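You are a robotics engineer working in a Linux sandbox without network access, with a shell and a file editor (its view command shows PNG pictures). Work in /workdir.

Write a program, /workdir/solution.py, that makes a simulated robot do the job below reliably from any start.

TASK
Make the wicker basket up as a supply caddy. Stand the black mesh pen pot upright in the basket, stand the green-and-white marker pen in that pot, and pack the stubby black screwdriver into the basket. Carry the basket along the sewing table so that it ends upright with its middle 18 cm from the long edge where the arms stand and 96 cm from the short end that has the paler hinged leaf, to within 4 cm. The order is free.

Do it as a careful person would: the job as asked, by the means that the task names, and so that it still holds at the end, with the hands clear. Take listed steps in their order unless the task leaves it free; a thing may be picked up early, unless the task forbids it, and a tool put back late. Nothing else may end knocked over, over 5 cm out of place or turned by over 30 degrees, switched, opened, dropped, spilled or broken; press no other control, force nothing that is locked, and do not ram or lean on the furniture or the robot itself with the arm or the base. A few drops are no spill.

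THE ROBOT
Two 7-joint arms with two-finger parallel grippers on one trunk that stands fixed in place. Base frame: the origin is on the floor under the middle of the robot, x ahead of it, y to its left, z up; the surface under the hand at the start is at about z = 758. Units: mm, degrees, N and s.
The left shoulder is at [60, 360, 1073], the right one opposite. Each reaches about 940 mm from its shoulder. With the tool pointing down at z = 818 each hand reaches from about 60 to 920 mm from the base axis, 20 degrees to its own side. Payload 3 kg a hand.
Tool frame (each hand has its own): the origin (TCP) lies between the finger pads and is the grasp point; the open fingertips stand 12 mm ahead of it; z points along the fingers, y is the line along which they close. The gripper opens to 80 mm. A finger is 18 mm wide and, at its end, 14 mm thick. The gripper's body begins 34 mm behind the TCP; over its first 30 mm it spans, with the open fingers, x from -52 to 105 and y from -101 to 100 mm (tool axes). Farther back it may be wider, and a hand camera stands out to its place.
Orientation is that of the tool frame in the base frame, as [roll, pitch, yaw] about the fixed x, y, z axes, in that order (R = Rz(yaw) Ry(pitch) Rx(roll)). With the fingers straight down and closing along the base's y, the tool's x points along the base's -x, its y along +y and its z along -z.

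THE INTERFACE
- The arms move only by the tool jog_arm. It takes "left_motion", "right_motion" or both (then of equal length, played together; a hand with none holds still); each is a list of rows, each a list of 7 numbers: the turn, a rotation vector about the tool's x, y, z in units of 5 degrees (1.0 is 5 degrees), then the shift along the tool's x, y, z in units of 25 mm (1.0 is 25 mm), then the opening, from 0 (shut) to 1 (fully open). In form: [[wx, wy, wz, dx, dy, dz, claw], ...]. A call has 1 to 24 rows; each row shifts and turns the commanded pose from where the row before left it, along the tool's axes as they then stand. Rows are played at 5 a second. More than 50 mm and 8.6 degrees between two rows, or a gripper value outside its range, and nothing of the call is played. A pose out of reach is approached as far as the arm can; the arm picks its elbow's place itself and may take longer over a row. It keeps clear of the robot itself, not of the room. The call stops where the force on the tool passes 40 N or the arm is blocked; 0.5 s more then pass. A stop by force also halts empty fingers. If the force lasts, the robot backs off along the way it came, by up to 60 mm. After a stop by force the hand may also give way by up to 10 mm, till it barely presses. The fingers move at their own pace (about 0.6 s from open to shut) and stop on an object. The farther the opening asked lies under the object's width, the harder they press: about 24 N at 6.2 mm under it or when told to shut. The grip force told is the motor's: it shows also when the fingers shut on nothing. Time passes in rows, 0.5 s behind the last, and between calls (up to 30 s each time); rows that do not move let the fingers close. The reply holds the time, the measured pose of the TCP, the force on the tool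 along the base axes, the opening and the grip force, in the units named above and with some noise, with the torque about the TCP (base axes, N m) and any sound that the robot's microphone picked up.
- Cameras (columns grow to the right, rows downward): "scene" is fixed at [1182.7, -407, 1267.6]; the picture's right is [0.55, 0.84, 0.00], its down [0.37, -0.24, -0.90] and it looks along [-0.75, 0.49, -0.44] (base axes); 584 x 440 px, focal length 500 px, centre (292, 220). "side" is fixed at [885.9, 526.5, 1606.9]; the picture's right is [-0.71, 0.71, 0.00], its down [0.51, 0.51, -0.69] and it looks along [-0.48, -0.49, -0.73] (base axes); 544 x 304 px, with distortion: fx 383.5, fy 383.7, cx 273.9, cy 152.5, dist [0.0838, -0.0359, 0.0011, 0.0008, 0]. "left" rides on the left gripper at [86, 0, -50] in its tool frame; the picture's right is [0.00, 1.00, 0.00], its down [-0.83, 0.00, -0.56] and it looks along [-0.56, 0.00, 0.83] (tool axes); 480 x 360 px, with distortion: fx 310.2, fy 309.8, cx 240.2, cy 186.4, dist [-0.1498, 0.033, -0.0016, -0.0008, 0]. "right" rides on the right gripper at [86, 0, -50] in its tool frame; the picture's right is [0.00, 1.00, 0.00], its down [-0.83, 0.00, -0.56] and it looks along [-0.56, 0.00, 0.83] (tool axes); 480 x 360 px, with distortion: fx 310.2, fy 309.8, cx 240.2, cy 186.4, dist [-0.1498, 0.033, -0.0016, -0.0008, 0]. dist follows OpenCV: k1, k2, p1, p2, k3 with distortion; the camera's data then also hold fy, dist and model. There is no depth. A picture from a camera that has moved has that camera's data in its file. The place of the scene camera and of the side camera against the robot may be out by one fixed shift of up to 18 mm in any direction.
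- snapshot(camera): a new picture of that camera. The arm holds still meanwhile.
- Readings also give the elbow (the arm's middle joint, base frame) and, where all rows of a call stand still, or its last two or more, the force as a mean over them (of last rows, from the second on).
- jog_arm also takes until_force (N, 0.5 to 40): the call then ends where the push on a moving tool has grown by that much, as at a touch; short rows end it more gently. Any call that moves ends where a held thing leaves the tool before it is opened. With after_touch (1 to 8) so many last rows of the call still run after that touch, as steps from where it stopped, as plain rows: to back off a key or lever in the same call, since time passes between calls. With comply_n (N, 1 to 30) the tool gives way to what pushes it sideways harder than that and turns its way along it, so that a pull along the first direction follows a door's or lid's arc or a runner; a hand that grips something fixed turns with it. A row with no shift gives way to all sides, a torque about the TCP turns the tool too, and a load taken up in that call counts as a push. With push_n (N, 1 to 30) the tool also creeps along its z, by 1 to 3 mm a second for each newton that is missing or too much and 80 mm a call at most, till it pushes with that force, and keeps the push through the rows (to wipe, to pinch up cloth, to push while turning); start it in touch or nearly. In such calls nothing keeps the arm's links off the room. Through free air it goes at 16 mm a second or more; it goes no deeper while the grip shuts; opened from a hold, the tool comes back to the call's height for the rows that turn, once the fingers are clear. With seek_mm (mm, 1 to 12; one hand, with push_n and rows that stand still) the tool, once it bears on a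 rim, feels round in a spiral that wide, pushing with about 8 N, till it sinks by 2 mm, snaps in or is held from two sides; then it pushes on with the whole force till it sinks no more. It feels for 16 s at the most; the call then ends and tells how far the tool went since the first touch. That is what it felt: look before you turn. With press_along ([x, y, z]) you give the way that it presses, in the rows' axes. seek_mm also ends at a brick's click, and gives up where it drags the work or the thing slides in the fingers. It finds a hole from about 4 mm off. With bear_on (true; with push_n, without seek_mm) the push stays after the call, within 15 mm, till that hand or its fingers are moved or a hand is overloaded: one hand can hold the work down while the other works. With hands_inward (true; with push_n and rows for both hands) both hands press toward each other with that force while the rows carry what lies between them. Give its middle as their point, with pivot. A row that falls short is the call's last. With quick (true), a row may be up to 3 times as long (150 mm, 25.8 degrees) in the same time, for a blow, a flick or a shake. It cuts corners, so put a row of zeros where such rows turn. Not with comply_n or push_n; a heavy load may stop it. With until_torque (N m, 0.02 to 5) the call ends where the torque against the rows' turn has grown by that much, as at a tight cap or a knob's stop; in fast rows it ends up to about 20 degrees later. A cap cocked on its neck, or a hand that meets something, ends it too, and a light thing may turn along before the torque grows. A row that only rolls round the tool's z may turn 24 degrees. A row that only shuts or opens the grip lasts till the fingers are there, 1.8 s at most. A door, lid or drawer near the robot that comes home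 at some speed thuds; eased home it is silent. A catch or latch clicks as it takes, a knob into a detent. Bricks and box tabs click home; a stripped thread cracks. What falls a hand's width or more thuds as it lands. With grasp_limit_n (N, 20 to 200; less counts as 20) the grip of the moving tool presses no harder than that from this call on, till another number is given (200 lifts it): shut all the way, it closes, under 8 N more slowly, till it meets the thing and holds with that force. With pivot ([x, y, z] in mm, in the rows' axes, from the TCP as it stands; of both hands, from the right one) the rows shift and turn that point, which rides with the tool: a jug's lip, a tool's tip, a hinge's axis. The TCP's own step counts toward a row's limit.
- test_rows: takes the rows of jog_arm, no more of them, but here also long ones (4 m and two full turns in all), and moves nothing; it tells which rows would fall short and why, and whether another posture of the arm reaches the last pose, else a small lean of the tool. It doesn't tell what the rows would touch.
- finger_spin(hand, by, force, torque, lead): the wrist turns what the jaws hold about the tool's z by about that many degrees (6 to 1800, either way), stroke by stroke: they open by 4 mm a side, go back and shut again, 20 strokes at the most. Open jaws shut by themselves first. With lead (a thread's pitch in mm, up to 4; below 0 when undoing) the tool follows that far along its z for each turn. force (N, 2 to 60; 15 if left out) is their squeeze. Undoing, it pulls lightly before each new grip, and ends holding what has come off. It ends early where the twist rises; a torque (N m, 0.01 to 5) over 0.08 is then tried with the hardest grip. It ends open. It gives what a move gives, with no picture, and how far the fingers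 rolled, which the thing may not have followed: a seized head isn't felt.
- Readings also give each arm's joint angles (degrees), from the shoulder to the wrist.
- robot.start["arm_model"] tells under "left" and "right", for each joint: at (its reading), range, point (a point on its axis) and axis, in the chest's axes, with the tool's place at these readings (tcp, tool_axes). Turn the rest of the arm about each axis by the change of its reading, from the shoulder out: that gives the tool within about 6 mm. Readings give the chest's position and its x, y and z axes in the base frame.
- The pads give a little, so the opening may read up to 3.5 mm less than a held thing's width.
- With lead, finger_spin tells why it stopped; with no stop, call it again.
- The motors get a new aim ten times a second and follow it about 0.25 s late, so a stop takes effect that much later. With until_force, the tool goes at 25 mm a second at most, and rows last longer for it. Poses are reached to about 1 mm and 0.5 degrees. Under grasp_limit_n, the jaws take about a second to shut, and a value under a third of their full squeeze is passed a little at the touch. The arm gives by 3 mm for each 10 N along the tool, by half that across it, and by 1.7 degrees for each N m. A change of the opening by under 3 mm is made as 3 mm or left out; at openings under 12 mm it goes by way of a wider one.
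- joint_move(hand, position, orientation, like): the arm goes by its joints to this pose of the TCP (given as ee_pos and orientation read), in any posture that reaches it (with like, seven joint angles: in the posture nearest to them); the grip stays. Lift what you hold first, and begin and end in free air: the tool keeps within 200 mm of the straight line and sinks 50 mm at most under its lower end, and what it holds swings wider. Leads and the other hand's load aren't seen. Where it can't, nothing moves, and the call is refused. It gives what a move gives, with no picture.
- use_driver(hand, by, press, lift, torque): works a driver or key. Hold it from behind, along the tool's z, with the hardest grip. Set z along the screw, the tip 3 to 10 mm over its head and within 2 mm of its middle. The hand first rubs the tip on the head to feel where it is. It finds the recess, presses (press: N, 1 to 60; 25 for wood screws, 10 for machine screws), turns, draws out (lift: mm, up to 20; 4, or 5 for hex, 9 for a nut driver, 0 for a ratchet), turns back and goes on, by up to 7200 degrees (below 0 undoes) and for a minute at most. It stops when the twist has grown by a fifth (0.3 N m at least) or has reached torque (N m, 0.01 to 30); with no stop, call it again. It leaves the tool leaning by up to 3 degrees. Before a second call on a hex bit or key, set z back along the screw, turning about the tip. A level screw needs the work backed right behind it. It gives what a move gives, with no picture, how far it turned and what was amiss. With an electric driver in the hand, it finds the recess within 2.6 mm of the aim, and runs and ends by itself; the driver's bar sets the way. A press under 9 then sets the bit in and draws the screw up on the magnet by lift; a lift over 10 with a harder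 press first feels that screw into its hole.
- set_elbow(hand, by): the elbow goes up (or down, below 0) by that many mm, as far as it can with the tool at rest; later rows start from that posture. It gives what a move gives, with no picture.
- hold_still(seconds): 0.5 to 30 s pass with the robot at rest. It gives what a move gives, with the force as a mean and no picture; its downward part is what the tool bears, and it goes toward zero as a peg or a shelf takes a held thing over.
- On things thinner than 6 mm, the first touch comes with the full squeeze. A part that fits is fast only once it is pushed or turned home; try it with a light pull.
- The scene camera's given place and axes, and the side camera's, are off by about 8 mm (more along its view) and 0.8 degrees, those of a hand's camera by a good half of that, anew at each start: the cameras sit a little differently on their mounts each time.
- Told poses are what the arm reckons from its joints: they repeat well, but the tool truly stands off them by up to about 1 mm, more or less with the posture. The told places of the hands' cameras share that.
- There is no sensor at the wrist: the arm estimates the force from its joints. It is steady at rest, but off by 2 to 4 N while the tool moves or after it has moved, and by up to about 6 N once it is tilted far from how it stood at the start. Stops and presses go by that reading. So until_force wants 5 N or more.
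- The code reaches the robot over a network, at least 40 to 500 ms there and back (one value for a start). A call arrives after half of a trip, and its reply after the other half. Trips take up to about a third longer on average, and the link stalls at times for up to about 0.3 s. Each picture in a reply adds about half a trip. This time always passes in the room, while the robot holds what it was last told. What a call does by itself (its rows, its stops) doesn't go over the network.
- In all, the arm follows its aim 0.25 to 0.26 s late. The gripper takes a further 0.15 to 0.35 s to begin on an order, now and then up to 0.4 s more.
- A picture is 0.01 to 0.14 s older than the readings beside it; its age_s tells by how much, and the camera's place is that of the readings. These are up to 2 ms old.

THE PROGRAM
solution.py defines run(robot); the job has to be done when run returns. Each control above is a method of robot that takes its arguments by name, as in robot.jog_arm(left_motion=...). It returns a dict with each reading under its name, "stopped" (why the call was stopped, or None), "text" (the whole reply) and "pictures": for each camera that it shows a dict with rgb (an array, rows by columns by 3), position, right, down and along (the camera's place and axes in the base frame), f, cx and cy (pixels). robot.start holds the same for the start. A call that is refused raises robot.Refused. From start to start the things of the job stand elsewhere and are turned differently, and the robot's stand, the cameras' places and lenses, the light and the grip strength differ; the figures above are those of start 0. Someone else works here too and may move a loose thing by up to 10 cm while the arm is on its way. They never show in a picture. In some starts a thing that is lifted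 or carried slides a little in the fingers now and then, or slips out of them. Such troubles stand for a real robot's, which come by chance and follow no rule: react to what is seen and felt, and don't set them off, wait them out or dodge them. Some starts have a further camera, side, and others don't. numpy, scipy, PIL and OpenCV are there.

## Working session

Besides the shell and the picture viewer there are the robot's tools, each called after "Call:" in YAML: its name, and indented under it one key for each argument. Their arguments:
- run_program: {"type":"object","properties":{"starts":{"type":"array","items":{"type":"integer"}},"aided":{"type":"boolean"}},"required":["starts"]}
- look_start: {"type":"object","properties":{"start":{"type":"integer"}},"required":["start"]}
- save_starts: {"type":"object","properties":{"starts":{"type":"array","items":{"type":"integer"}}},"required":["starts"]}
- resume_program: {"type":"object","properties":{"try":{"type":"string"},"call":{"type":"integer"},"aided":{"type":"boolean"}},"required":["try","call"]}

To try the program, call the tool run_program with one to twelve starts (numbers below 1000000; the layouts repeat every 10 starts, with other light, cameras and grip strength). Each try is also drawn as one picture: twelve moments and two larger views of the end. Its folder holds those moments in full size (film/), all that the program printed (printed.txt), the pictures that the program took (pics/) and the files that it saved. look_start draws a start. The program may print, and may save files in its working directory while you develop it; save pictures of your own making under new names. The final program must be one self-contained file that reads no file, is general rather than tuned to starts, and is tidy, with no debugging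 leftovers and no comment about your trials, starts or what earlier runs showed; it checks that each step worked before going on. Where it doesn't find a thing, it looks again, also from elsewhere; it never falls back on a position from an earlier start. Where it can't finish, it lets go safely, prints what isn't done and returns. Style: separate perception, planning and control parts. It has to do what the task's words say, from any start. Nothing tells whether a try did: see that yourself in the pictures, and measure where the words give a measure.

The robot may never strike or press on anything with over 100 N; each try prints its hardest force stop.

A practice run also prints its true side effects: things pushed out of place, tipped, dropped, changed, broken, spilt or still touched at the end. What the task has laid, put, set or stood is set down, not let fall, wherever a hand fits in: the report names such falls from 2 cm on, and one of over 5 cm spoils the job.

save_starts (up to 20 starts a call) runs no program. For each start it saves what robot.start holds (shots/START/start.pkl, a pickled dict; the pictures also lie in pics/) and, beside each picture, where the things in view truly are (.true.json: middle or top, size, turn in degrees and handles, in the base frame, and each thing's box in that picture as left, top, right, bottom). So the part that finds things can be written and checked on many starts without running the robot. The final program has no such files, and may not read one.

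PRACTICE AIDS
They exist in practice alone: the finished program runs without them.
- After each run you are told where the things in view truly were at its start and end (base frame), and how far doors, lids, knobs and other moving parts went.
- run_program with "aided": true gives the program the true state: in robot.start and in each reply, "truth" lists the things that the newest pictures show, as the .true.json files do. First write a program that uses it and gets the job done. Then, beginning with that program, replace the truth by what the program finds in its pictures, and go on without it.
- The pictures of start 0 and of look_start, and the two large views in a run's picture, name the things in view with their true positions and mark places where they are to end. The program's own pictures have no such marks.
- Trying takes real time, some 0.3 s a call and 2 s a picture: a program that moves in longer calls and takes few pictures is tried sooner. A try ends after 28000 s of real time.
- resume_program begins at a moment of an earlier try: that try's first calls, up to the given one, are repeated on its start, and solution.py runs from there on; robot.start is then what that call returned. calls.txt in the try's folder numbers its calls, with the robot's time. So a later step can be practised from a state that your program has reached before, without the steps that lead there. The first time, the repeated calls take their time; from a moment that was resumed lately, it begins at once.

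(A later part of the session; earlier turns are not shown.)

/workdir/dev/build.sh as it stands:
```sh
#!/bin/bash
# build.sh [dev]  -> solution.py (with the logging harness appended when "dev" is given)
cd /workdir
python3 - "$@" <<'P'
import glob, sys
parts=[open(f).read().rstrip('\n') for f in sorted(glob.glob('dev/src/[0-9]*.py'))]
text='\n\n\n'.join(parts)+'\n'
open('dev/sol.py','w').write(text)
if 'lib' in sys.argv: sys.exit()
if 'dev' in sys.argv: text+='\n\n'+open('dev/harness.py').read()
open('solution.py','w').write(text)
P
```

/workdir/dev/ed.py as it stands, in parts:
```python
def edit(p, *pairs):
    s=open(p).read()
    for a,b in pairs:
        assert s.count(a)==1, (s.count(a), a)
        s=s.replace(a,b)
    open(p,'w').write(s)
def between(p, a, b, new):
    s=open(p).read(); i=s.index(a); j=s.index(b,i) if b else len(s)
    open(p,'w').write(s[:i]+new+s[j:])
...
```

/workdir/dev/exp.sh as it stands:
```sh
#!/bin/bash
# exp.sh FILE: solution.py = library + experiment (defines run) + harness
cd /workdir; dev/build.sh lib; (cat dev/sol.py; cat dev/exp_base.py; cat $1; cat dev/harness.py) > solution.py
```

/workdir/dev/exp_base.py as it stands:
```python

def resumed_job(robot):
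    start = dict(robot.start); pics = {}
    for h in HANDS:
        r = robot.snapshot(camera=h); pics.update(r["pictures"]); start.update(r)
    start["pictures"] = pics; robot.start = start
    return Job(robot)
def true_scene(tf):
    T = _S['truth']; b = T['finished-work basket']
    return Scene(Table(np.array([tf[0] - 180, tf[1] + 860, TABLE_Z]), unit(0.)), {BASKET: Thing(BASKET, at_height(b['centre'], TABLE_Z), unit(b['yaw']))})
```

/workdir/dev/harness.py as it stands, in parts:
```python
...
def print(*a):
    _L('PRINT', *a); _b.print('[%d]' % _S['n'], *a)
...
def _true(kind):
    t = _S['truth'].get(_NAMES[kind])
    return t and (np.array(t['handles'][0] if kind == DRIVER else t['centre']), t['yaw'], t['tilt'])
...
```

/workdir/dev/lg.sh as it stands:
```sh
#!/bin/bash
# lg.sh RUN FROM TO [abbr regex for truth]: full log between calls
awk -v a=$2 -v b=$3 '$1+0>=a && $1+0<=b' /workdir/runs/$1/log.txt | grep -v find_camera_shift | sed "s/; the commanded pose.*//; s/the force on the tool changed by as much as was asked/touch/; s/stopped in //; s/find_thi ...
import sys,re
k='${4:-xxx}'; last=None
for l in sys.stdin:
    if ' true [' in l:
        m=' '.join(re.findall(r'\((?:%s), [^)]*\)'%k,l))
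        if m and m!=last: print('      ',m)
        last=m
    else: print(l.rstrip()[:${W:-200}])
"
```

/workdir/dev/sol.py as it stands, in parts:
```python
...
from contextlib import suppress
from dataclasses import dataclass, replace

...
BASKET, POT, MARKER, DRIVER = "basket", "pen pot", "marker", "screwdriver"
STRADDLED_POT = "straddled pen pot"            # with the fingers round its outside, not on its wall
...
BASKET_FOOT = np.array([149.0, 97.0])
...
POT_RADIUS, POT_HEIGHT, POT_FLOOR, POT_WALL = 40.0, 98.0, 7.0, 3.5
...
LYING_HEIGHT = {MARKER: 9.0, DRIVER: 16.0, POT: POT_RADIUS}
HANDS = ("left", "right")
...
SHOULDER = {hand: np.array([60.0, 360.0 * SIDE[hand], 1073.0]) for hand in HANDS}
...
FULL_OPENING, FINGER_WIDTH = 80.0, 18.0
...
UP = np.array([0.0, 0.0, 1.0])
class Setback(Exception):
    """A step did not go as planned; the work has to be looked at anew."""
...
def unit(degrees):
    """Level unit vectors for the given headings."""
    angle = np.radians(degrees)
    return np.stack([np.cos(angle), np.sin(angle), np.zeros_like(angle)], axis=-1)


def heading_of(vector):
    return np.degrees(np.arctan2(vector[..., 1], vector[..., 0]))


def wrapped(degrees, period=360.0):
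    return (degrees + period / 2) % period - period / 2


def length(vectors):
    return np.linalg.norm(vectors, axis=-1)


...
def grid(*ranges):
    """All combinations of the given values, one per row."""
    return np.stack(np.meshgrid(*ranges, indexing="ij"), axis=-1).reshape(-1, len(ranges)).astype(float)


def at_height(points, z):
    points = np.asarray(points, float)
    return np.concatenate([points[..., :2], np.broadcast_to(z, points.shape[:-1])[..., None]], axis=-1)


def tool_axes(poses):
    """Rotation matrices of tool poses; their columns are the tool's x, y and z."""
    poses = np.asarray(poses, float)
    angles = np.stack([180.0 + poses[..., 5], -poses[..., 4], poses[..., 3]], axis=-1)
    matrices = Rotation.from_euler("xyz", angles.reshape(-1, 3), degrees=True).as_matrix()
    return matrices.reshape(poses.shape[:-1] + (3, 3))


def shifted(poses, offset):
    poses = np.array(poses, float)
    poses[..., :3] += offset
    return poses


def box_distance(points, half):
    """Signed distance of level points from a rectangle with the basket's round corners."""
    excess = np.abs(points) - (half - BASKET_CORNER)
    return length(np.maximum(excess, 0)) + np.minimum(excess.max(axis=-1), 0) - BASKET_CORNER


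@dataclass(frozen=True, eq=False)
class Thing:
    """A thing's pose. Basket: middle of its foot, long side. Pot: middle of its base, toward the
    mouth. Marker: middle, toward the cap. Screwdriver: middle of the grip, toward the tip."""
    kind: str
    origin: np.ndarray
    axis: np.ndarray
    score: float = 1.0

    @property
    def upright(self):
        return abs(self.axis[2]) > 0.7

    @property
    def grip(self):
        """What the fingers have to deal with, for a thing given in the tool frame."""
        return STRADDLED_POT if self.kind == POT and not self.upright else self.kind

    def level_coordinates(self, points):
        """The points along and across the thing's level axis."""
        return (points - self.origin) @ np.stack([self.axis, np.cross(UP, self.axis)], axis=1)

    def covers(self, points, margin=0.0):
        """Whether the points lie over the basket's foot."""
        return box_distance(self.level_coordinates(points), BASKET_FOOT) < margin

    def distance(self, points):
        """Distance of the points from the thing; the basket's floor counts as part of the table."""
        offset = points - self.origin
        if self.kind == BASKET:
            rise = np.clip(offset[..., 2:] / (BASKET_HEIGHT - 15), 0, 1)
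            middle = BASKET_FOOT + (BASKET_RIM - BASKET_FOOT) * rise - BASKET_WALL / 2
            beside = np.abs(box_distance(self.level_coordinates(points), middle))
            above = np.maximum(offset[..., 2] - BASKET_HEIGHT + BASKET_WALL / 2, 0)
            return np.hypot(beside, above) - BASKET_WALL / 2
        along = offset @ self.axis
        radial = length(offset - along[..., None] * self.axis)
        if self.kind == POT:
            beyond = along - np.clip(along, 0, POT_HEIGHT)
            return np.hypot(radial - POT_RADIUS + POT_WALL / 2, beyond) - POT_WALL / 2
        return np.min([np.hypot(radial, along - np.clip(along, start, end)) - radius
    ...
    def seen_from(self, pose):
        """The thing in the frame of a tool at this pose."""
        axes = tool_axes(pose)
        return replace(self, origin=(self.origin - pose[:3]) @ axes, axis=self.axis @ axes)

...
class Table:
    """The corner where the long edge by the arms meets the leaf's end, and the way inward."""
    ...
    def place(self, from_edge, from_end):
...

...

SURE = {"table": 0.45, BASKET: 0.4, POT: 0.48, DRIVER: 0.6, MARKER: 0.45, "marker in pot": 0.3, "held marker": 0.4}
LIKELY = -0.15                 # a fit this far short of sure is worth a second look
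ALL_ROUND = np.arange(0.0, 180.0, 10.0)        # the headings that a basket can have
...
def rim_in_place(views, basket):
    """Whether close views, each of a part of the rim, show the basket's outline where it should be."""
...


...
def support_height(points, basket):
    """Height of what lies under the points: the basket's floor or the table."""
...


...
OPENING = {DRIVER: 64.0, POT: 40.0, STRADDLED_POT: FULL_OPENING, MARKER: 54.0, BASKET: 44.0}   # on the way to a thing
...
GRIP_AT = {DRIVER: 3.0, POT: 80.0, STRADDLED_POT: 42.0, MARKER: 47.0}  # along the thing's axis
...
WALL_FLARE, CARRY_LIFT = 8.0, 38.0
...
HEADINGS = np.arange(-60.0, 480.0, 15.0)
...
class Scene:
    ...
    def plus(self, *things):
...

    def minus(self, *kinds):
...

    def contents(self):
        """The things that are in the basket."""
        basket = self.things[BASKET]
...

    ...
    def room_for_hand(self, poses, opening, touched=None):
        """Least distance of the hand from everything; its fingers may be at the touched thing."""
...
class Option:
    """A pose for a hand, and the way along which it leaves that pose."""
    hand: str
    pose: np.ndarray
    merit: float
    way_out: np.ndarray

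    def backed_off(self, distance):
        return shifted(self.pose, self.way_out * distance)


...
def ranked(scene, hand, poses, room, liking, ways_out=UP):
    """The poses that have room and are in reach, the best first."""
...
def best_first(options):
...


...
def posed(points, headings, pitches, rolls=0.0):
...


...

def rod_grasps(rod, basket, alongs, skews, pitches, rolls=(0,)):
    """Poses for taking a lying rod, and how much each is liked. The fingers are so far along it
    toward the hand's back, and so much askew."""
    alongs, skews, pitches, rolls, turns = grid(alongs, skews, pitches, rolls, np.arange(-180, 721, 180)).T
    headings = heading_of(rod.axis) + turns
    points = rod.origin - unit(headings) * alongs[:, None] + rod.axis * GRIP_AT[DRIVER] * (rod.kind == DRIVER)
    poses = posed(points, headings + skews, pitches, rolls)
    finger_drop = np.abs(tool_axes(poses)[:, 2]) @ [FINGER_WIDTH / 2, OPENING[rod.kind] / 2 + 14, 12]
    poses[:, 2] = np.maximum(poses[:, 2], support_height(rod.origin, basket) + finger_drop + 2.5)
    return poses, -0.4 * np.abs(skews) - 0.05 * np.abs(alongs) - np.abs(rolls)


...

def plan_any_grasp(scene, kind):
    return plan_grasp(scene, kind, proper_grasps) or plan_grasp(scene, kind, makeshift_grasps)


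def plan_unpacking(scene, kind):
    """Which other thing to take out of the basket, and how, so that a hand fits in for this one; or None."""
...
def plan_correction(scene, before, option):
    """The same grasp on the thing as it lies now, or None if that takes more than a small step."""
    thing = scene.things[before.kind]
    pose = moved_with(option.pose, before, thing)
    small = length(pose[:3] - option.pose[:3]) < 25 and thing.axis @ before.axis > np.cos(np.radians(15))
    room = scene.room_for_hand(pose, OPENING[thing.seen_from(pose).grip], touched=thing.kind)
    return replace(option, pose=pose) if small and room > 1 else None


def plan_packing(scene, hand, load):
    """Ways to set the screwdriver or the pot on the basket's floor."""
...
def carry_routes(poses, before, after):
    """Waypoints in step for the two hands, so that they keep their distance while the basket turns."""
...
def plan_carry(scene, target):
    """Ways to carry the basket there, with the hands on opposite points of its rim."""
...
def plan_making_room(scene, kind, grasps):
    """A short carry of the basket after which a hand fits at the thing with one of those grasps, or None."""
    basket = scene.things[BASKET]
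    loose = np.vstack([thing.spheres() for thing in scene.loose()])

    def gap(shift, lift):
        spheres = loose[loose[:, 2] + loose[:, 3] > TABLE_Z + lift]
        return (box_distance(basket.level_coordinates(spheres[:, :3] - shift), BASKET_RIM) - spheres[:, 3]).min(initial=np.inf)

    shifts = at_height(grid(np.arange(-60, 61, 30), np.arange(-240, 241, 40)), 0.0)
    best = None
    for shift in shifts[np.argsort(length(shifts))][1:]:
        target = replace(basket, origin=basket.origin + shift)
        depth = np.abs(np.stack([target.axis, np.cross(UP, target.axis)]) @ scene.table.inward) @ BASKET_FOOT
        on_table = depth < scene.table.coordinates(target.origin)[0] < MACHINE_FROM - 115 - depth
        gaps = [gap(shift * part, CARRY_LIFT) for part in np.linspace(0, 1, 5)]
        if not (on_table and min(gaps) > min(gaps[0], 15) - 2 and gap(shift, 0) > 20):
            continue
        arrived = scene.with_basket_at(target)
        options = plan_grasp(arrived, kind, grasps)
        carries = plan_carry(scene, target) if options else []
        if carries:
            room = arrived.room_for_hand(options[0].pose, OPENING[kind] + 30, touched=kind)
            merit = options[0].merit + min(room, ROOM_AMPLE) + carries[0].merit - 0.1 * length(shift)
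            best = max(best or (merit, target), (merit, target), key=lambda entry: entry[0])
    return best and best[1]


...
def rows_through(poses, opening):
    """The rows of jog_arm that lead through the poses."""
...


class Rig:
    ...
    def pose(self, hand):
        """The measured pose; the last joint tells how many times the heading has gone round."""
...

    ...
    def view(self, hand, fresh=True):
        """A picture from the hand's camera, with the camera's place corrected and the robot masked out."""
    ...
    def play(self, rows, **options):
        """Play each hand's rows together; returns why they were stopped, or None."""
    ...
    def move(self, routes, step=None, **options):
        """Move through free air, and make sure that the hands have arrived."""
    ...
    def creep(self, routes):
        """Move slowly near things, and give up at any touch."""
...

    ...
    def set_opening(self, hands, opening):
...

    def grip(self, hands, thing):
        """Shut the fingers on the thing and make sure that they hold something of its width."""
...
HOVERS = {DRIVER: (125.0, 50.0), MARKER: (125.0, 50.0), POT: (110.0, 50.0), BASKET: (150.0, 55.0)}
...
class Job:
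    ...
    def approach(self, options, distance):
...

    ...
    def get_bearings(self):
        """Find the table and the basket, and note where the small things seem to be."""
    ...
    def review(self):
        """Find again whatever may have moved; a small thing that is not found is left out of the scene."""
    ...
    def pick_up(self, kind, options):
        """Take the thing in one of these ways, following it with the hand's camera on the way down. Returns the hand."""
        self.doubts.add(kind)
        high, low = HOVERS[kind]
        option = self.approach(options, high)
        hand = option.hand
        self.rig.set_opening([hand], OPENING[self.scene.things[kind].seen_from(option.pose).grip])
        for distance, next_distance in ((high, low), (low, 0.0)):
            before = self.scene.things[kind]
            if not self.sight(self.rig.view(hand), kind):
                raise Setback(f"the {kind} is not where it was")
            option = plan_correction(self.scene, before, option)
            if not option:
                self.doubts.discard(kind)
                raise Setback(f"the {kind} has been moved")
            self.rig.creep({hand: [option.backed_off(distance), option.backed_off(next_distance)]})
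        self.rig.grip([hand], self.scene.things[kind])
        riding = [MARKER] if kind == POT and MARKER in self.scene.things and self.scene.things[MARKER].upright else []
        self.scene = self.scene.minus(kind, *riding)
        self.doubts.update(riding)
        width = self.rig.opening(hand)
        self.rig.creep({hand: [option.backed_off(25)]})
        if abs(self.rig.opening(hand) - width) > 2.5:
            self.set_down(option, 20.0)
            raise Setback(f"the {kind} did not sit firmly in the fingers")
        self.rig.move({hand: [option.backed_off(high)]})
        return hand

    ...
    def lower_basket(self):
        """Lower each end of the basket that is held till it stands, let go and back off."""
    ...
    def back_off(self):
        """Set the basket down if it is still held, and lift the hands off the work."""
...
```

```bash
cd /workdir/dev; cat > /tmp/e.py <<'E'
from ed import *
edit(V, ('POT: 0.48, DRIVER', 'POT: 0.54, DRIVER'), ('LIKELY = -0.15 ', 'LIKELY = -0.18 '))
edit(P,
('''    """A pose for a hand, and the way along which it leaves that pose."""
    hand: str
    pose: np.ndarray
    merit: float
    way_out: np.ndarray
''','''    """A pose for a hand, the way along which it leaves that pose and, for a grasp, its opening on the way in."""
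    hand: str
    pose: np.ndarray
    merit: float
    way_out: np.ndarray
    opening: float = FULL_OPENING
'''))
between(P, 'def rod_grasps(', 'def plan_any_grasp', '''@dataclass(frozen=True, eq=False)
class Grasps:
    """Poses for taking a thing, and how much each is liked."""
    poses: np.ndarray
    liking: np.ndarray
    opening: float
    ways_out: np.ndarray = field(default_factory=UP.copy)


def rod_grasps(rod, basket, opening, alongs, pitches, skews=(0,), rolls=(0,), asides=(0,)):
    """Grasps of a lying rod. The fingers are so far along it toward the hand's back, so much askew
    and so far aside; as they shut, they sweep it to their middle."""
    alongs, pitches, skews, rolls, asides, turns = grid(alongs, pitches, skews, rolls, asides, np.arange(-180, 721, 180)).T
    headings = heading_of(rod.axis) + turns
    points = (rod.origin + rod.axis * GRIP_AT[DRIVER] * (rod.kind == DRIVER)
              - unit(headings) * alongs[:, None] + unit(headings + skews + 90) * asides[:, None])
    poses = posed(points, headings + skews, pitches, rolls)
    finger_drop = np.abs(tool_axes(poses)[:, 2]) @ [FINGER_WIDTH / 2, opening / 2 + 14, 12]
    poses[:, 2] = np.maximum(poses[:, 2], support_height(rod.origin, basket) + finger_drop + 2.5)
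    slant = np.radians(np.abs(skews))
    gaps = (opening / 2 - np.abs(asides)) * np.cos(slant) - FINGER_WIDTH / 2 * np.sin(slant) - LYING_HEIGHT[rod.kind]
    liking = np.minimum(gaps, 16) - 0.15 * np.abs(skews) - 0.05 * np.abs(alongs) - np.abs(rolls)
    return Grasps(poses[gaps > 3], liking[gaps > 3], opening)


def wall_grasps(pot, height, pitches):
    """Grasps of a standing pot by its wall."""
    headings, sides, pitches = grid(HEADINGS, [-90, 90], pitches).T
    points = pot.origin + UP * height + unit(headings + sides) * (POT_RADIUS - POT_WALL / 2)
    return Grasps(posed(points, headings, pitches), -0.2 * np.abs(pitches) - 0.02 * np.abs(headings - 180), OPENING[POT])


def proper_grasps(thing, basket):
    """Sets of grasps by which the fingers hold the thing as the job needs it."""
    if thing.kind == DRIVER:
        yield rod_grasps(thing, basket, OPENING[DRIVER], [0], [-15, 0, 10, 20])
    elif thing.kind == MARKER:
        grasps = rod_grasps(thing, basket, OPENING[MARKER], [GRIP_AT[MARKER]], [0, 15, 25, 32, 37])
        yield replace(grasps, liking=0.6 * grasps.poses[:, 4])
    elif thing.upright:
        yield wall_grasps(thing, GRIP_AT[POT], [-15, 0, 15])


def righting_grasps(pot, basket):
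    """The same for a lying pot, by its wall, so that a turn of the hand stands it up."""
    headings, sides = grid(heading_of(pot.axis) + [-180, 180, 540], [-90, 90]).T
    points = pot.origin + pot.axis * (POT_HEIGHT - 11) + unit(headings + sides) * (POT_RADIUS - POT_WALL / 2)
    poses = posed(points + UP * 4, headings, 63.0)
    yield Grasps(poses, np.full(len(poses), 25.0), OPENING[POT], -tool_axes(poses)[..., 2])


def makeshift_grasps(thing, basket):
    """The same for holds that only serve to bring the thing to a better place on the table."""
    if thing.kind == DRIVER:
        yield rod_grasps(thing, basket, OPENING[DRIVER], [0], [-15, 0, 15, 28, 40], np.arange(-39, 40, 13), rolls=[-12, 0, 12])
    elif thing.kind == MARKER:
        alongs, pitches = np.arange(-50, 51, 25), [-15, 0, 15, 27, 37]
        yield rod_grasps(thing, basket, OPENING[MARKER], alongs, pitches, np.arange(-40, 41, 20))
        if basket.covers(thing.origin):
            yield rod_grasps(thing, basket, FULL_OPENING, alongs, pitches, np.arange(-56, 57, 8), asides=np.arange(-24, 25, 8))
    elif thing.upright:
        yield wall_grasps(thing, POT_HEIGHT - 9, [20, 30])
    else:
        yield from righting_grasps(thing, basket)
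        headings, pitches, alongs, rises = grid(heading_of(thing.axis) + np.arange(-180, 721, 180),
                                                [0, 20, 40], [0, 35], [10, 16, 24]).T
        points = thing.origin + thing.axis * GRIP_AT[STRADDLED_POT] - unit(headings) * alongs[:, None]
        yield Grasps(posed(points + np.outer(rises, UP), headings, pitches), -1.5 * rises - 0.1 * alongs, OPENING[STRADDLED_POT])


def plan_grasp(scene, kind, sets_of_grasps):
    """Ways to take the thing with one of those grasps; a proper one for the screwdriver also has to fit into the basket."""
    thing, options = scene.things[kind], []
    for grasps in sets_of_grasps(thing, scene.things[BASKET]):
        room = np.min([scene.room_for_hand(shifted(grasps.poses, grasps.ways_out * distance), grasps.opening, touched=kind)
                       for distance in (0, 40, 80)], axis=0)
        for hand in HANDS:
            liking = grasps.liking - 0.02 * length(thing.origin - SHOULDER[hand])
            options += [replace(option, opening=grasps.opening)
                        for option in ranked(scene, hand, grasps.poses, room, liking, grasps.ways_out)]
    if kind == DRIVER and sets_of_grasps is proper_grasps:
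        places = [plan_packing(scene.minus(kind), option.hand, thing.seen_from(option.pose)) for option in options]
        options = [replace(option, merit=option.merit + place[0].merit) for option, place in zip(options, places) if place]
    return best_first(options)


''')
edit(P, ('room = scene.room_for_hand(pose, OPENING[thing.seen_from(pose).grip], touched=thing.kind)', 'room = scene.room_for_hand(pose, option.opening, touched=thing.kind)'),
 ('room = arrived.room_for_hand(options[0].pose, OPENING[kind] + 30, touched=kind)', 'room = arrived.room_for_hand(options[0].pose, options[0].opening + 30, touched=kind)'))
edit(M, ('from dataclasses import dataclass, replace', 'from dataclasses import dataclass, field, replace'))
edit(T, ('OPENING[self.scene.things[kind].seen_from(option.pose).grip])', 'option.opening)'))
E
cat ed.py; PYTHONPATH=. python3 /tmp/e.py; ./build.sh lib; cat > t_inb.py <<'E'
import sys, time; sys.path.insert(0,'/workdir/dev')
from sol import *
from multiprocessing import Pool
tab=Table(np.array([480,750,758.]),unit(0.)); b=Thing(BASKET,np.array([647,167,758.]),unit(88.))
def mk(al,ac,yaw): return Thing(MARKER,b.origin+al*b.axis+ac*np.cross(UP,b.axis)+UP*17,unit(88.+yaw))
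def one(a):
    m=mk(*a); ends=b.level_coordinates(m.origin+np.outer([-60,60],m.axis))
    if (box_distance(ends,BASKET_FOOT-13)>-6).any(): return ' '
    o=plan_grasp(Scene(tab,{BASKET:b,MARKER:m}),MARKER,makeshift_grasps)
    return '.' if not o else '#' if any(x.opening<80 for x in o) else 'w'
if __name__=='__main__':
    t=time.time(); print([one(a) for a in [(80,-21,-74),(-2,-54,18),(-68,4,89),(99,-19,-62),(-49,-74,-6),(-2,-77,3)]],time.time()-t)
    P=Pool(2)
    for yaw in (0,10,20,40,65,90):
        print('yaw',yaw,'cols along 0..120 step 20; rows across -60..60')
        for ac in range(-60,61,20): print('  ',''.join(P.map(one,[(al,ac,yaw) for al in range(0,121,20)])))
E
time python3 t_inb.py
```

```text
def edit(p, *pairs):
    s=open(p).read()
    for a,b in pairs:
        assert s.count(a)==1, (s.count(a), a)
        s=s.replace(a,b)
    open(p,'w').write(s)
def between(p, a, b, new):
    s=open(p).read(); i=s.index(a); j=s.index(b,i) if b else len(s)
    open(p,'w').write(s[:i]+new+s[j:])
M,V,P,C,T=['/workdir/dev/src/'+n for n in ('00_models.py','10_perception.py','20_planning.py','30_control.py','40_task.py')]
[' ', 'w', 'w', ' ', ' ', ' '] 3.6657958030700684
yaw 0 cols along 0..120 step 20; rows across -60..60
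   ....   
   ....   
   wwww   
   wwww   
   wwww   
   ....   
   ....   
yaw 10 cols along 0..120 step 20; rows across -60..60
   ....   
   ww..   
   wwww   
   ####   
   w###   
   wwww   
   ....   
yaw 20 cols along 0..120 step 20; rows across -60..60
          
   www.   
   ###w   
   ####   
   ####   
   ####   
          
yaw 40 cols along 0..120 step 20; rows across -60..60
          
          
   ##ww.  
   ####w  
   ####w  
          
          
yaw 65 cols along 0..120 step 20; rows across -60..60
          
          
   ###w.. 
   ####.. 
   ####w  
          
          
yaw 90 cols along 0..120 step 20; rows across -60..60
          
          
          
   ###w...
          
          
          
real	2m0.351s
user	3m15.884s
sys	0m24.812s
```

```bash
cd /workdir; dev/lg.sh 023_start55 78 90 'mar' | cut -c1-170 | head -30; cat > dev/exp_tilt.py <<'E'
def tipped(pose, pivot, turn):
    roll, pitch, heading = (turn * Rotation.from_matrix(tool_axes(pose))).as_euler("xyz", degrees=True)
    return np.r_[pivot + turn.apply(pose[:3] - pivot), pose[3] + wrapped(heading - pose[3]), -pitch, wrapped(roll - 180)]
def state(robot, tag):
    robot.snapshot(camera='side' if 'side' in robot.start['pictures'] else 'scene')
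    b, h, _ = _true(BASKET); B = Thing(BASKET, b, unit(h))
    out = {k[:3]: (*B.level_coordinates(at_height(_true(k)[0], b[2])).round().tolist(), round(wrapped(_true(k)[1] - h, 180)), _true(k)[2]) for k in (MARKER, POT, DRIVER) if _true(k)}
    print(tag, out)
    return out
def hold(job):
    b = job.scene.things[BASKET]
    grips = plan_carry(job.scene, b)[0].grips
    for hand in HANDS: job.approach([grips[hand]], 100)
    job.rig.set_opening(HANDS, OPENING[BASKET])
    job.rig.creep({hand: [grips[hand].backed_off(0)] for hand in HANDS})
    job.rig.grip(HANDS, b)
    job.rig.move({hand: [shifted(job.rig.pose(hand), UP * 50)] for hand in HANDS}, 6)
    return {hand: job.rig.pose(hand) for hand in HANDS}
def tilt(job, level, downhill, angles, **o):
    pivot = (level['left'][:3] + level['right'][:3]) / 2
    job.rig.play({hand: rows_through(np.array([job.rig.pose(hand)] + [tipped(level[hand], pivot, Rotation.from_rotvec(np.cross(UP, downhill) * a, degrees=True)) for a in angles]), 0) for hand in HANDS}, **o)
def run(robot):
    job = resumed_job(robot); state(robot, 'start')
    job.scene = true_scene((660, -110)); job.back_off()
    level = hold(job); b = job.scene.things[BASKET]; across = np.cross(UP, b.axis)
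    for a in (8, 11, 14, 17):
        m = state(robot, 'before %d' % a)['mar']
        tilt(job, level, -np.sign(m[1]) * across, [*np.linspace(0, a, 6)[1:], a, a, a, *np.linspace(a, 0, 6)[1:], 0, 0, 0, 0, 0])
    state(robot, 'end')
E
dev/exp.sh dev/exp_tilt.py
```

```text
 78 149.3 jog right 16 uf [685.3, -370.3, 827.2] [179.8, -32.0, 175.4] F [-2.1, 0.6, 1.0] o 53.8 q7 1.9
       (mar, [ 638. -366. 767.], -6.0, 0)
 79 149.3 v20 marker score 0.99 at [ 638.9 -366.2 767. ] hd -6 el 0 ERR [ 0.9 -0.2 0. ] -0 (tilt 0) 0.1s
 80 152.5 jog right 11 uf [685.8, -371.2, 775.7] [179.8, -31.9, 173.9] F [-1.8, -0.4, 1.6] o 53.8 q7 2.7
 81 154.4 jog right 1 [685.8, -371.3, 775.6] [179.8, -31.9, 173.9] F [-1.8, -0.5, 1.6] o 19.4 q7 2.7
       (mar, [ 638. -366. 767.], -7.0, 0)
 82 156.1 jog right 5 uf [686.0, -370.6, 800.9] [-179.8, -32.2, 173.7] F [-0.9, -0.4, -1.0] o 19.4 q7 3.1
       (mar, [ 638. -365. 793.], -7.0, 0)
 83 157.7 jog right 5 [684.8, -371.2, 900.0] [-179.8, -32.1, 173.6] F [-0.8, 0.3, -1.1] o 19.4 q7 3.4
       (mar, [ 637. -366. 892.], -7.0, 0)
 85 164.1 jog right 24 [663.8, 139.2, 997.7] [-179.7, 36.4, -131.2] F [1.1, 1.5, 3.0] o 0.0 q7 -6.3 STOP row 24 (right hand): the held thing left the tool
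       (mar, [724. 162. 774.], 91.0, 148)
 85 164.1 SOUND heard thud
 85 164.1 PRINT Setback: the marker has left the right hand.
 86 165.6 jog right 1 [663.7, 139.3, 997.2] [-179.8, 36.4, -131.2] F [1.0, 1.3, 3.0] o 30.1 q7 -6.2
       (mar, [724. 162. 774.], 91.0, 145)
 86 165.6 >> review
 86 165.6 >> locate basket
 86 165.6 >> look_at [648.2 168.1 758. ]
 86 165.6 >> rest right
 87 170.9 jog right 23 [399.2, -560.5, 1100.6] [-179.9, 0.2, -179.9] F [0.3, -0.5, 0.1] o 30.1 q7 -25.4
 89 173.9 jog left 11 [658.3, 128.7, 1094.9] [-179.9, -26.1, 104.9] F [-0.9, 0.4, -1.1] o 79.9 q7 -43.5
 90 173.9 v21 basket score 0.95 at [649.5 166.6 758. ] hd 89 el 0 ERR [ 2.5 -0.4] 1 (tilt 0) 0.1s
 90 173.9 v21 pen pot score 0.79 at [650.3 228.1 815. ] hd 0 el 90 ERR [2.3 1.1 0. ] 0 (tilt 0) 0.1s
 90 173.9 v21 marker score 0.99 at [728.4 162.9 775. ] hd 90 el 0 ERR [4.4 0.9 1. ] -1 (tilt 145) 0.2s
 90 173.9 >> bring_within_reach marker
 90 173.9 PRINT Setback: no hand fits at the marker.
 90 173.9 >> review
 90 173.9 >> locate basket
 90 173.9 >> look_at [649.5 166.6 758. ]
```

Call:
resume_program:
  try: "023_start55"
  call: 86
  aided: true

```text
start 55: the program crashed; ended at 197 s after 13 calls; force stops 0; side effects: basket is still touched; picture: runs/026_start55/film.png
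truly, at the start (base frame, mm): pen pot middle [579.0, 404.0, 807.0], turned 75.0 degrees; basket top [647.0, 167.0, 766.0], turned 88.0 degrees; marker pen middle [596.0, -359.0, 767.0], turned -7.0 degrees; stubby screwdriver middle [829.0, -216.0, 774.0], turned 103.0 degrees; finished-work basket middle [647.0, 167.0, 808.0], turned 88.0 degrees; table front top [660.0, -110.0, 758.0], turned -90.0 degrees; mobile phone middle [835.0, -365.0, 762.0], turned -86.0 degrees
truly, at the end (base frame, mm): pen pot middle [649.0, 227.0, 815.0], turned 105.0 degrees; basket top [648.0, 166.0, 766.0], turned 88.0 degrees; marker pen middle [724.0, 161.0, 774.0], turned 91.0 degrees; stubby screwdriver middle [669.0, 143.0, 782.0], turned -2.0 degrees; finished-work basket middle [648.0, 166.0, 808.0], turned 88.0 degrees; table front top [660.0, -110.0, 758.0], turned -90.0 degrees; phone pouch middle [945.0, 209.0, 765.0], its own corners [[787.0, 244.0, 759.0], [787.0, 150.0, 759.0], [1058.0, 143.0, 761.0], [1077.0, 274.0, 764.0]], 100% lying open; stitch length lever middle [998.0, -106.0, 829.0], turned to 22.0 degrees (shut 30.0, open -28.0); winder spindle middle [1038.0, -108.0, 950.0], turned to 0.0 degrees (shut 0.0, open 360.0); mobile phone middle [835.0, -365.0, 762.0], turned -86.0 degrees; needle bar middle [1054.0, 149.0, 865.0], slid to 7.7 (shut -3.0, open 29.0); navy thread spool middle [1050.0, -68.0, 968.0], turned -90.0 degrees; table leaf middle [1021.0, 501.0, 749.0], turned to -0.0 degrees (shut 0.0, open 119.0); thread take-up lever middle [1050.0, 163.0, 920.0], slid to -0.0 (shut -35.0, open 12.0); presser foot middle [1066.0, 150.0, 817.0], slid to 1.0 (shut 0.0, open 10.0)
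truly, parts that move: thread take-up lever slides from -35 (shut) to 12 (open) mm: -0 at the start, -0 to -0 on the way, -0 at the end; foot pressure screw turns from -180 (shut) to 180 (open) degrees: 0 at the start, 0 to 0 on the way, 0 at the end; needle bar slides from -3 (shut) to 29 (open) mm: 7.7 at the start, 7.7 to 7.7 on the way, 7.7 at the end; hand crank turns from 0 (shut) to 360 (open) degrees: -0 at the start, -0 to -0 on the way, -0 at the end; stitch length lever turns from 30 (shut) to -28 (open) degrees: 22 at the start, 22 to 22 on the way, 22 at the end; hand wheel turns from 0 (shut) to 360 (open) degrees: -0 at the start, -0 to -0 on the way, -0 at the end; winder spindle turns from 0 (shut) to 360 (open) degrees: 0 at the start, 0 to 0 on the way, 0 at the end; middle table drawer slides from 0 (shut) to 240 (open) mm: 0 at the start, 0 to 0 on the way, 0 at the end
[3] start {'mar': (-2.0, -77.0, 3, 145), 'pen': (60.0, 1.0, 17, 0), 'scr': (-23.0, 3.0, -90, 0)}
Traceback (most recent call last):
  File "solution.py", line 1757, in run
    try: _run(_Robot(robot))
         ~~~~^^^^^^^^^^^^^^^
  File "solution.py", line 1683, in run
    level = hold(job); b = job.scene.things[BASKET]; across = np.cross(UP, b.axis)
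  File "solution.py", line 1673, in hold
    job.rig.creep({hand: [grips[hand].backed_off(0)] for hand in HANDS})
    ~~~~~~~~~~~~~^^^^^^^^^^^^^^^^^^^^^^^^^^^^^^^^^^^^^^^^^^^^^^^^^^^^^^^
  File "solution.py", line 1214, in creep
    self.move(routes, FEELING_STEP, until_force=TOUCH_FORCE + 2)
    ~~~~~~~~~^^^^^^^^^^^^^^^^^^^^^^^^^^^^^^^^^^^^^^^^^^^^^^^^^^^
  File "solution.py", line 1206, in move
    raise Obstruction(f"a move was stopped: {stopped}")
<run_path>.Obstruction: a move was stopped: stopped in row 8 (left hand): the force on the tool changed by as much as was asked; the commanded pose now lies on the row's line, as far along as the tool got
```

```bash
cd /workdir; grep -v "   true" runs/026_start55/log.txt | head -22 | cut -c1-150; sed -i 's/job.scene = true_scene((660, -110)); job.back_off()/job.back_off(); job.get_bearings(); job.review()/' dev/exp_tilt.py; dev/exp.sh dev/exp_tilt.py
```

```text
  3 165.6 PRINT start {'mar': (-2.0, -77.0, 3, 145), 'pen': (60.0, 1.0, 17, 0), 'scr': (-23.0, 3.0, -90, 0)}
  5 169.9  jog left 14  [652.1, 321.7, 940.1] [-172.0, -0.1, 178.0] F [0.9, 0.9, 0.0] o 79.9 q7 -7.2 
  5 169.9 >> rest left
  6 173.2  jog left 13  [399.7, 559.3, 1099.4] [-180.0, 0.1, 179.9] F [2.5, 0.2, -0.5] o 79.9 q7 -24.3 
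  8 176.4  jog right 12  [642.1, 12.4, 940.2] [172.1, 0.0, 178.0] F [-1.1, -0.3, -0.2] o 79.9 q7 30.3 
  9 177.8  jog left 1  [399.6, 559.2, 1099.4] [-180.0, 0.0, 179.9] F [1.5, 1.3, -0.5] o 43.9 q7 -24.3 
  9 177.8  jog right 1  [641.9, 12.3, 940.0] [172.1, 0.0, 178.0] F [-1.3, -0.1, -0.2] o 43.9 q7 30.3 
 10 183.3  jog left 24 uf [469.6, 494.0, 1027.7] [-178.1, 0.3, 179.6] F [1.3, 1.4, 1.0] o 43.9 q7 -17.9 
 10 183.3  jog right 24 uf [642.0, 12.8, 840.1] [172.1, 0.0, 178.0] F [0.0, 1.2, 0.0] o 43.9 q7 29.4 
 11 188.8  jog left 24 uf [539.2, 429.0, 956.6] [-175.7, 0.1, 179.2] F [2.6, 1.3, 0.4] o 43.9 q7 -14.4 
 11 188.8  jog right 24 uf [641.9, 12.8, 840.3] [172.1, 0.0, 178.0] F [-0.1, 1.1, 0.0] o 43.9 q7 29.4 
 12 194.2  jog left 24 uf [610.3, 363.5, 884.8] [-173.5, 0.2, 178.7] F [0.3, 0.3, 1.1] o 43.9 q7 -11.6 
 12 194.2  jog right 24 uf [641.9, 12.8, 840.3] [172.1, 0.0, 178.0] F [0.3, 1.3, 0.5] o 43.9 q7 29.4 
 13 196.5  jog left 15 uf [627.9, 347.6, 868.4] [-173.0, 0.5, 178.3] F [0.4, 2.6, 3.4] o 43.9 q7 -11.2 STOP stopped in row 8 (left hand): the force on
 13 196.5  jog right 15 uf [642.0, 12.5, 840.3] [172.1, 0.0, 178.0] F [0.4, 0.9, 1.1] o 43.9 q7 29.4 STOP stopped in row 8 (left hand): the force on t
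 13 196.5 Traceback (most recent call last):
  File "solution.py", line 1757, in run
    try: _run(_Robot(robot))
         ~~~~^^^^^^^^^^^^^^^
  File "solution.py", line 1683, in run
    level = hold(job); b = job.scene.things[BASKET]; across = np.cross(UP, b.axis)
  File "solution.py", line 1673, in hold
```

```bash
cd /workdir/dev; cat > /tmp/e.py <<'E'
from ed import *
between(T, '    def carry(self, target):', '    def lower_basket', '''    def lift_basket(self, target, height):
        """Take the basket by its rim with both hands, so that they can bring it to the target, and lift it."""
        self.doubts.update([BASKET], (thing.kind for thing in self.scene.contents()))
        carries = plan_carry(self.scene, target)
        if not carries:
            raise Setback("something is in the way of the basket or of the hands at its rim")
        grips, basket = carries[0].grips, self.scene.things[BASKET]
        high, low = HOVERS[BASKET]
        for hand in HANDS * 2:         # one hand may send the other out of its way
            if length(self.rig.pose(hand) - grips[hand].backed_off(high)) > 15:
                self.approach([grips[hand]], high)
        self.rig.set_opening(HANDS, OPENING[BASKET])
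        for next_height in (low, 0.0):
            if not rim_in_place([self.rig.view(hand) for hand in HANDS], basket):
                raise Setback("the basket is not where it was")
            self.rig.creep({hand: [grips[hand].backed_off(next_height)] for hand in HANDS})
        self.rig.grip(HANDS, basket)
        self.rig.move({hand: [shifted(self.rig.pose(hand), UP * height)] for hand in HANDS}, 6)
        return {hand: self.rig.pose(hand) for hand in HANDS}

    def carry(self, target):
        self.rig.move(carry_routes(self.lift_basket(target, CARRY_LIFT), self.scene.things[BASKET], target))
        self.lower_basket()

''')
E
PYTHONPATH=. python3 /tmp/e.py; cd ..; python3 - <<'E'
s=open('dev/exp_tilt.py').read()
i=s.index('def hold('); j=s.index('def tilt(')
s=s[:i]+'def hold(job): return job.lift_basket(job.scene.things[BASKET], 50)\n'+s[j:]
open('dev/exp_tilt.py','w').write(s)
E
dev/exp.sh dev/exp_tilt.py
```

```text
(no output)
```

Call:
resume_program:
  try: "023_start55"
  call: 86
  aided: true

```text
start 55: the program ran to its end; ended at 249 s after 45 calls; force stops 0; side effects: basket is still touched; picture: runs/027_start55/film.png
truly, at the start (base frame, mm): pen pot middle [579.0, 404.0, 807.0], turned 75.0 degrees; basket top [647.0, 167.0, 766.0], turned 88.0 degrees; marker pen middle [596.0, -359.0, 767.0], turned -7.0 degrees; stubby screwdriver middle [829.0, -216.0, 774.0], turned 103.0 degrees; finished-work basket middle [647.0, 167.0, 808.0], turned 88.0 degrees; table front top [660.0, -110.0, 758.0], turned -90.0 degrees; mobile phone middle [835.0, -365.0, 762.0], turned -86.0 degrees
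truly, at the end (base frame, mm): pen pot middle [630.0, 230.0, 864.0], turned 105.0 degrees; basket top [646.0, 168.0, 815.0], turned 88.0 degrees; marker pen middle [723.0, 163.0, 822.0], turned 90.0 degrees; stubby screwdriver middle [668.0, 145.0, 831.0], turned -2.0 degrees; finished-work basket middle [646.0, 168.0, 857.0], turned 88.0 degrees; table front top [660.0, -110.0, 758.0], turned -90.0 degrees; stitch length lever middle [998.0, -106.0, 829.0], turned to 22.0 degrees (shut 30.0, open -28.0); phone pouch middle [945.0, 209.0, 765.0], its own corners [[787.0, 244.0, 759.0], [787.0, 150.0, 759.0], [1058.0, 143.0, 761.0], [1077.0, 274.0, 764.0]], 100% lying open; winder spindle middle [1038.0, -108.0, 950.0], turned to 0.0 degrees (shut 0.0, open 360.0); navy thread spool middle [1050.0, -68.0, 968.0], turned -90.0 degrees; needle bar middle [1054.0, 149.0, 865.0], slid to 7.7 (shut -3.0, open 29.0); hand wheel middle [1050.0, -169.0, 903.0], turned to -0.0 degrees (shut 0.0, open 360.0); foot pressure screw middle [1068.0, 146.0, 956.0], turned to 0.0 degrees (shut -180.0, open 180.0); presser foot middle [1066.0, 150.0, 817.0], slid to 1.0 (shut 0.0, open 10.0); thread tension dial middle [1069.0, 172.0, 861.0], turned to 0.0 degrees (shut -120.0, open 120.0); slide plate middle [1050.0, 194.0, 759.0], slid to 0.0 (shut 0.0, open 52.0)
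truly, parts that move: thread take-up lever slides from -35 (shut) to 12 (open) mm: -0 at the start, -0 to -0 on the way, -0 at the end; foot pressure screw turns from -180 (shut) to 180 (open) degrees: 0 at the start, 0 to 0 on the way, 0 at the end; needle bar slides from -3 (shut) to 29 (open) mm: 7.7 at the start, 7.7 to 7.7 on the way, 7.7 at the end; thread tension dial turns from -120 (shut) to 120 (open) degrees: 0 at the start, 0 to 0 on the way, 0 at the end; presser foot slides from 0 (shut) to 10 (open) mm: 1 at the start, 1 to 1 on the way, 1 at the end; stitch length lever turns from 30 (shut) to -28 (open) degrees: 22 at the start, 22 to 22 on the way, 22 at the end; hand crank turns from 0 (shut) to 360 (open) degrees: -0 at the start, -0 to -0 on the way, -0 at the end; hand wheel turns from 0 (shut) to 360 (open) degrees: -0 at the start, -0 to -0 on the way, -0 at the end
[3] start {'mar': (-2.0, -77.0, 3, 145), 'pen': (60.0, 1.0, 17, 0), 'scr': (-23.0, 3.0, -90, 0)}
[37] before 8 {'mar': (-2.0, -77.0, 3, 145), 'pen': (60.0, 1.0, 17, 0), 'scr': (-23.0, 3.0, -90, 0)}
[39] before 11 {'mar': (-2.0, -77.0, 2, 145), 'pen': (61.0, 0.0, 17, 0), 'scr': (-22.0, 3.0, -90, 0)}
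[41] before 14 {'mar': (-2.0, -76.0, 3, 145), 'pen': (61.0, 2.0, 17, 0), 'scr': (-23.0, 4.0, -90, 0)}
[43] before 17 {'mar': (-2.0, -76.0, 2, 146), 'pen': (61.0, 2.0, 17, 1), 'scr': (-23.0, 4.0, -90, 1)}
[45] end {'mar': (-2.0, -77.0, 2, 145), 'pen': (61.0, 18.0, 17, 0), 'scr': (-22.0, 3.0, -90, 0)}
```

```bash
cd /workdir; python3 - <<'E'
s=open('dev/exp_tilt.py').read()
s=s[:s.index('def run(')]+'''
def verdict(job, out):
    b = job.scene.things[BASKET]; across = np.cross(UP, b.axis); things = []
    for k, z in ((MARKER, 17), (POT, 8), (DRIVER, 24)):
        al, ac, yaw, _ = out[k[:3]]
        yaw = _true(k)[1] - _true(BASKET)[1] + heading_of(b.axis)
        things.append(Thing(k, b.origin + al * b.axis + ac * across + UP * z, UP if k == POT else unit(yaw)))
    sc = job.scene.plus(*things)
    u = plan_unpacking(sc, MARKER)
    print('   grasp', bool(plan_any_grasp(sc, MARKER)), 'unpack', u and u[0], 'alone', bool(plan_any_grasp(sc.minus(POT, DRIVER), MARKER)))
def run(robot):
    job = resumed_job(robot); state(robot, 'start')
    job.back_off(); job.get_bearings(); job.review()
    level = job.lift_basket(job.scene.things[BASKET], 70); b = job.scene.things[BASKET]; across = np.cross(UP, b.axis)
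    for way, a in ((across, 20), (across, 24), (across, 28), (-across, 24), (b.axis, 24), (-b.axis, 24), (across, 24), (-across, 24)):
        tilt(job, level, way, [*np.linspace(0, 14, 4)[1:], *np.arange(15, a + 1), a, a, a, *np.linspace(a, 0, 6)[1:], 0, 0, 0])
        verdict(job, state(robot, 'after %d %s' % (a, b.level_coordinates(b.origin + way).round())))
'''
open('dev/exp_tilt.py','w').write(s)
E
dev/exp.sh dev/exp_tilt.py
```

```text
(no output)
```

Call:
resume_program:
  try: "023_start55"
  call: 86
  aided: true

```text
start 55: the program ran to its end; ended at 354 s after 53 calls; force stops 0; side effects: basket is still touched; picture: runs/028_start55/film.png
truly, at the start (base frame, mm): pen pot middle [579.0, 404.0, 807.0], turned 75.0 degrees; basket top [647.0, 167.0, 766.0], turned 88.0 degrees; marker pen middle [596.0, -359.0, 767.0], turned -7.0 degrees; stubby screwdriver middle [829.0, -216.0, 774.0], turned 103.0 degrees; finished-work basket middle [647.0, 167.0, 808.0], turned 88.0 degrees; table front top [660.0, -110.0, 758.0], turned -90.0 degrees; mobile phone middle [835.0, -365.0, 762.0], turned -86.0 degrees
truly, at the end (base frame, mm): pen pot middle [647.0, 93.0, 882.0], turned -159.0 degrees; basket top [647.0, 167.0, 833.0], turned 89.0 degrees; marker pen middle [724.0, 102.0, 841.0], turned 87.0 degrees; stubby screwdriver middle [700.0, 83.0, 842.0], turned 83.0 degrees; finished-work basket middle [647.0, 167.0, 875.0], turned 89.0 degrees; table front top [660.0, -110.0, 758.0], turned -90.0 degrees; phone pouch middle [945.0, 209.0, 765.0], its own corners [[787.0, 244.0, 759.0], [787.0, 150.0, 759.0], [1058.0, 143.0, 761.0], [1077.0, 274.0, 764.0]], 100% lying open; needle bar middle [1054.0, 149.0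, 865.0], slid to 7.7 (shut -3.0, open 29.0); thread tension dial middle [1069.0, 172.0, 861.0], turned to 0.0 degrees (shut -120.0, open 120.0); slide plate middle [1050.0, 194.0, 759.0], slid to 0.0 (shut 0.0, open 52.0); table leaf middle [1021.0, 501.0, 749.0], turned to -0.0 degrees (shut 0.0, open 119.0); presser foot middle [1066.0, 150.0, 817.0], slid to 1.0 (shut 0.0, open 10.0); stitch length lever middle [998.0, -106.0, 829.0], turned to 22.0 degrees (shut 30.0, open -28.0)
truly, parts that move: thread take-up lever slides from -35 (shut) to 12 (open) mm: -0 at the start, -0 to -0 on the way, -0 at the end; foot pressure screw turns from -180 (shut) to 180 (open) degrees: 0 at the start, 0 to 0 on the way, 0 at the end; needle bar slides from -3 (shut) to 29 (open) mm: 7.7 at the start, 7.7 to 7.7 on the way, 7.7 at the end; thread tension dial turns from -120 (shut) to 120 (open) degrees: 0 at the start, 0 to 0 on the way, 0 at the end; presser foot slides from 0 (shut) to 10 (open) mm: 1 at the start, 1 to 1 on the way, 1 at the end; stitch length lever turns from 30 (shut) to -28 (open) degrees: 22 at the start, 22 to 22 on the way, 22 at the end; hand crank turns from 0 (shut) to 360 (open) degrees: -0 at the start, -0 to -0 on the way, -0 at the end; hand wheel turns from 0 (shut) to 360 (open) degrees: -0 at the start, -0 to -0 on the way, -0 at the end
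[3] start {'mar': (-2.0, -77.0, 3, 145), 'pen': (60.0, 1.0, 17, 0), 'scr': (-23.0, 3.0, -90, 0)}
[38] after 20 [0. 1.] {'mar': (-4.0, -76.0, 2, 145), 'pen': (60.0, 49.0, 17, 0), 'scr': (-23.0, 4.0, 89, 0)}
[38]    grasp False unpack None alone False
[40] after 24 [0. 1.] {'mar': (-3.0, -77.0, 2, 145), 'pen': (60.0, 49.0, 17, 0), 'scr': (-22.0, 4.0, 89, 0)}
[40]    grasp False unpack None alone False
[43] after 28 [0. 1.] {'mar': (-3.0, -76.0, 2, 145), 'pen': (60.0, 49.0, 17, 0), 'scr': (-23.0, 5.0, 89, 0)}
[43]    grasp False unpack None alone False
[45] after 24 [-0. -1.] {'mar': (-21.0, -78.0, 0, 145), 'pen': (85.0, -49.0, -20, 0), 'scr': (-23.0, 5.0, 89, 0)}
[45]    grasp False unpack None alone False
[47] after 24 [ 1. -0.] {'mar': (-9.0, -79.0, 0, 145), 'pen': (90.0, -48.0, -17, 1), 'scr': (-23.0, 4.0, 89, 0)}
[47]    grasp False unpack None alone False
[49] after 24 [-1.  0.] {'mar': (-73.0, -61.0, -16, 146), 'pen': (-92.0, 30.0, -57, 1), 'scr': (-118.0, -19.0, -24, 80)}
[49]    grasp False unpack None alone False
[51] after 24 [0. 1.] {'mar': (-68.0, -33.0, -5, 146), 'pen': (-87.0, 49.0, -55, 1), 'scr': (-109.0, -4.0, -2, 167)}
[51]    grasp False unpack None alone False
[53] after 24 [-0. -1.] {'mar': (-64.0, -78.0, -2, 62), 'pen': (-74.0, -1.0, -68, 1), 'scr': (-107.0, -52.0, -6, 156)}
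[53]    grasp False unpack None alone False
```

```bash
cd /workdir; sed -i 's/for way, a in ((across, 20).*/for way, a in ((across, 32), (across, 36), (across, 40), (across, 44), (-across, 40), (b.axis, 36), (-b.axis, 40), (across, 40)):/; s/things\[BASKET\], 70)/things[BASKET], 105)/; s/np.arange(15, a + 1)/np.arange(16, a + 1, 2)/; s/np.linspace(a, 0, 6)/np.linspace(a, 0, 9)/' dev/exp_tilt.py; dev/exp.sh dev/exp_tilt.py
```

```text
(no output)
```

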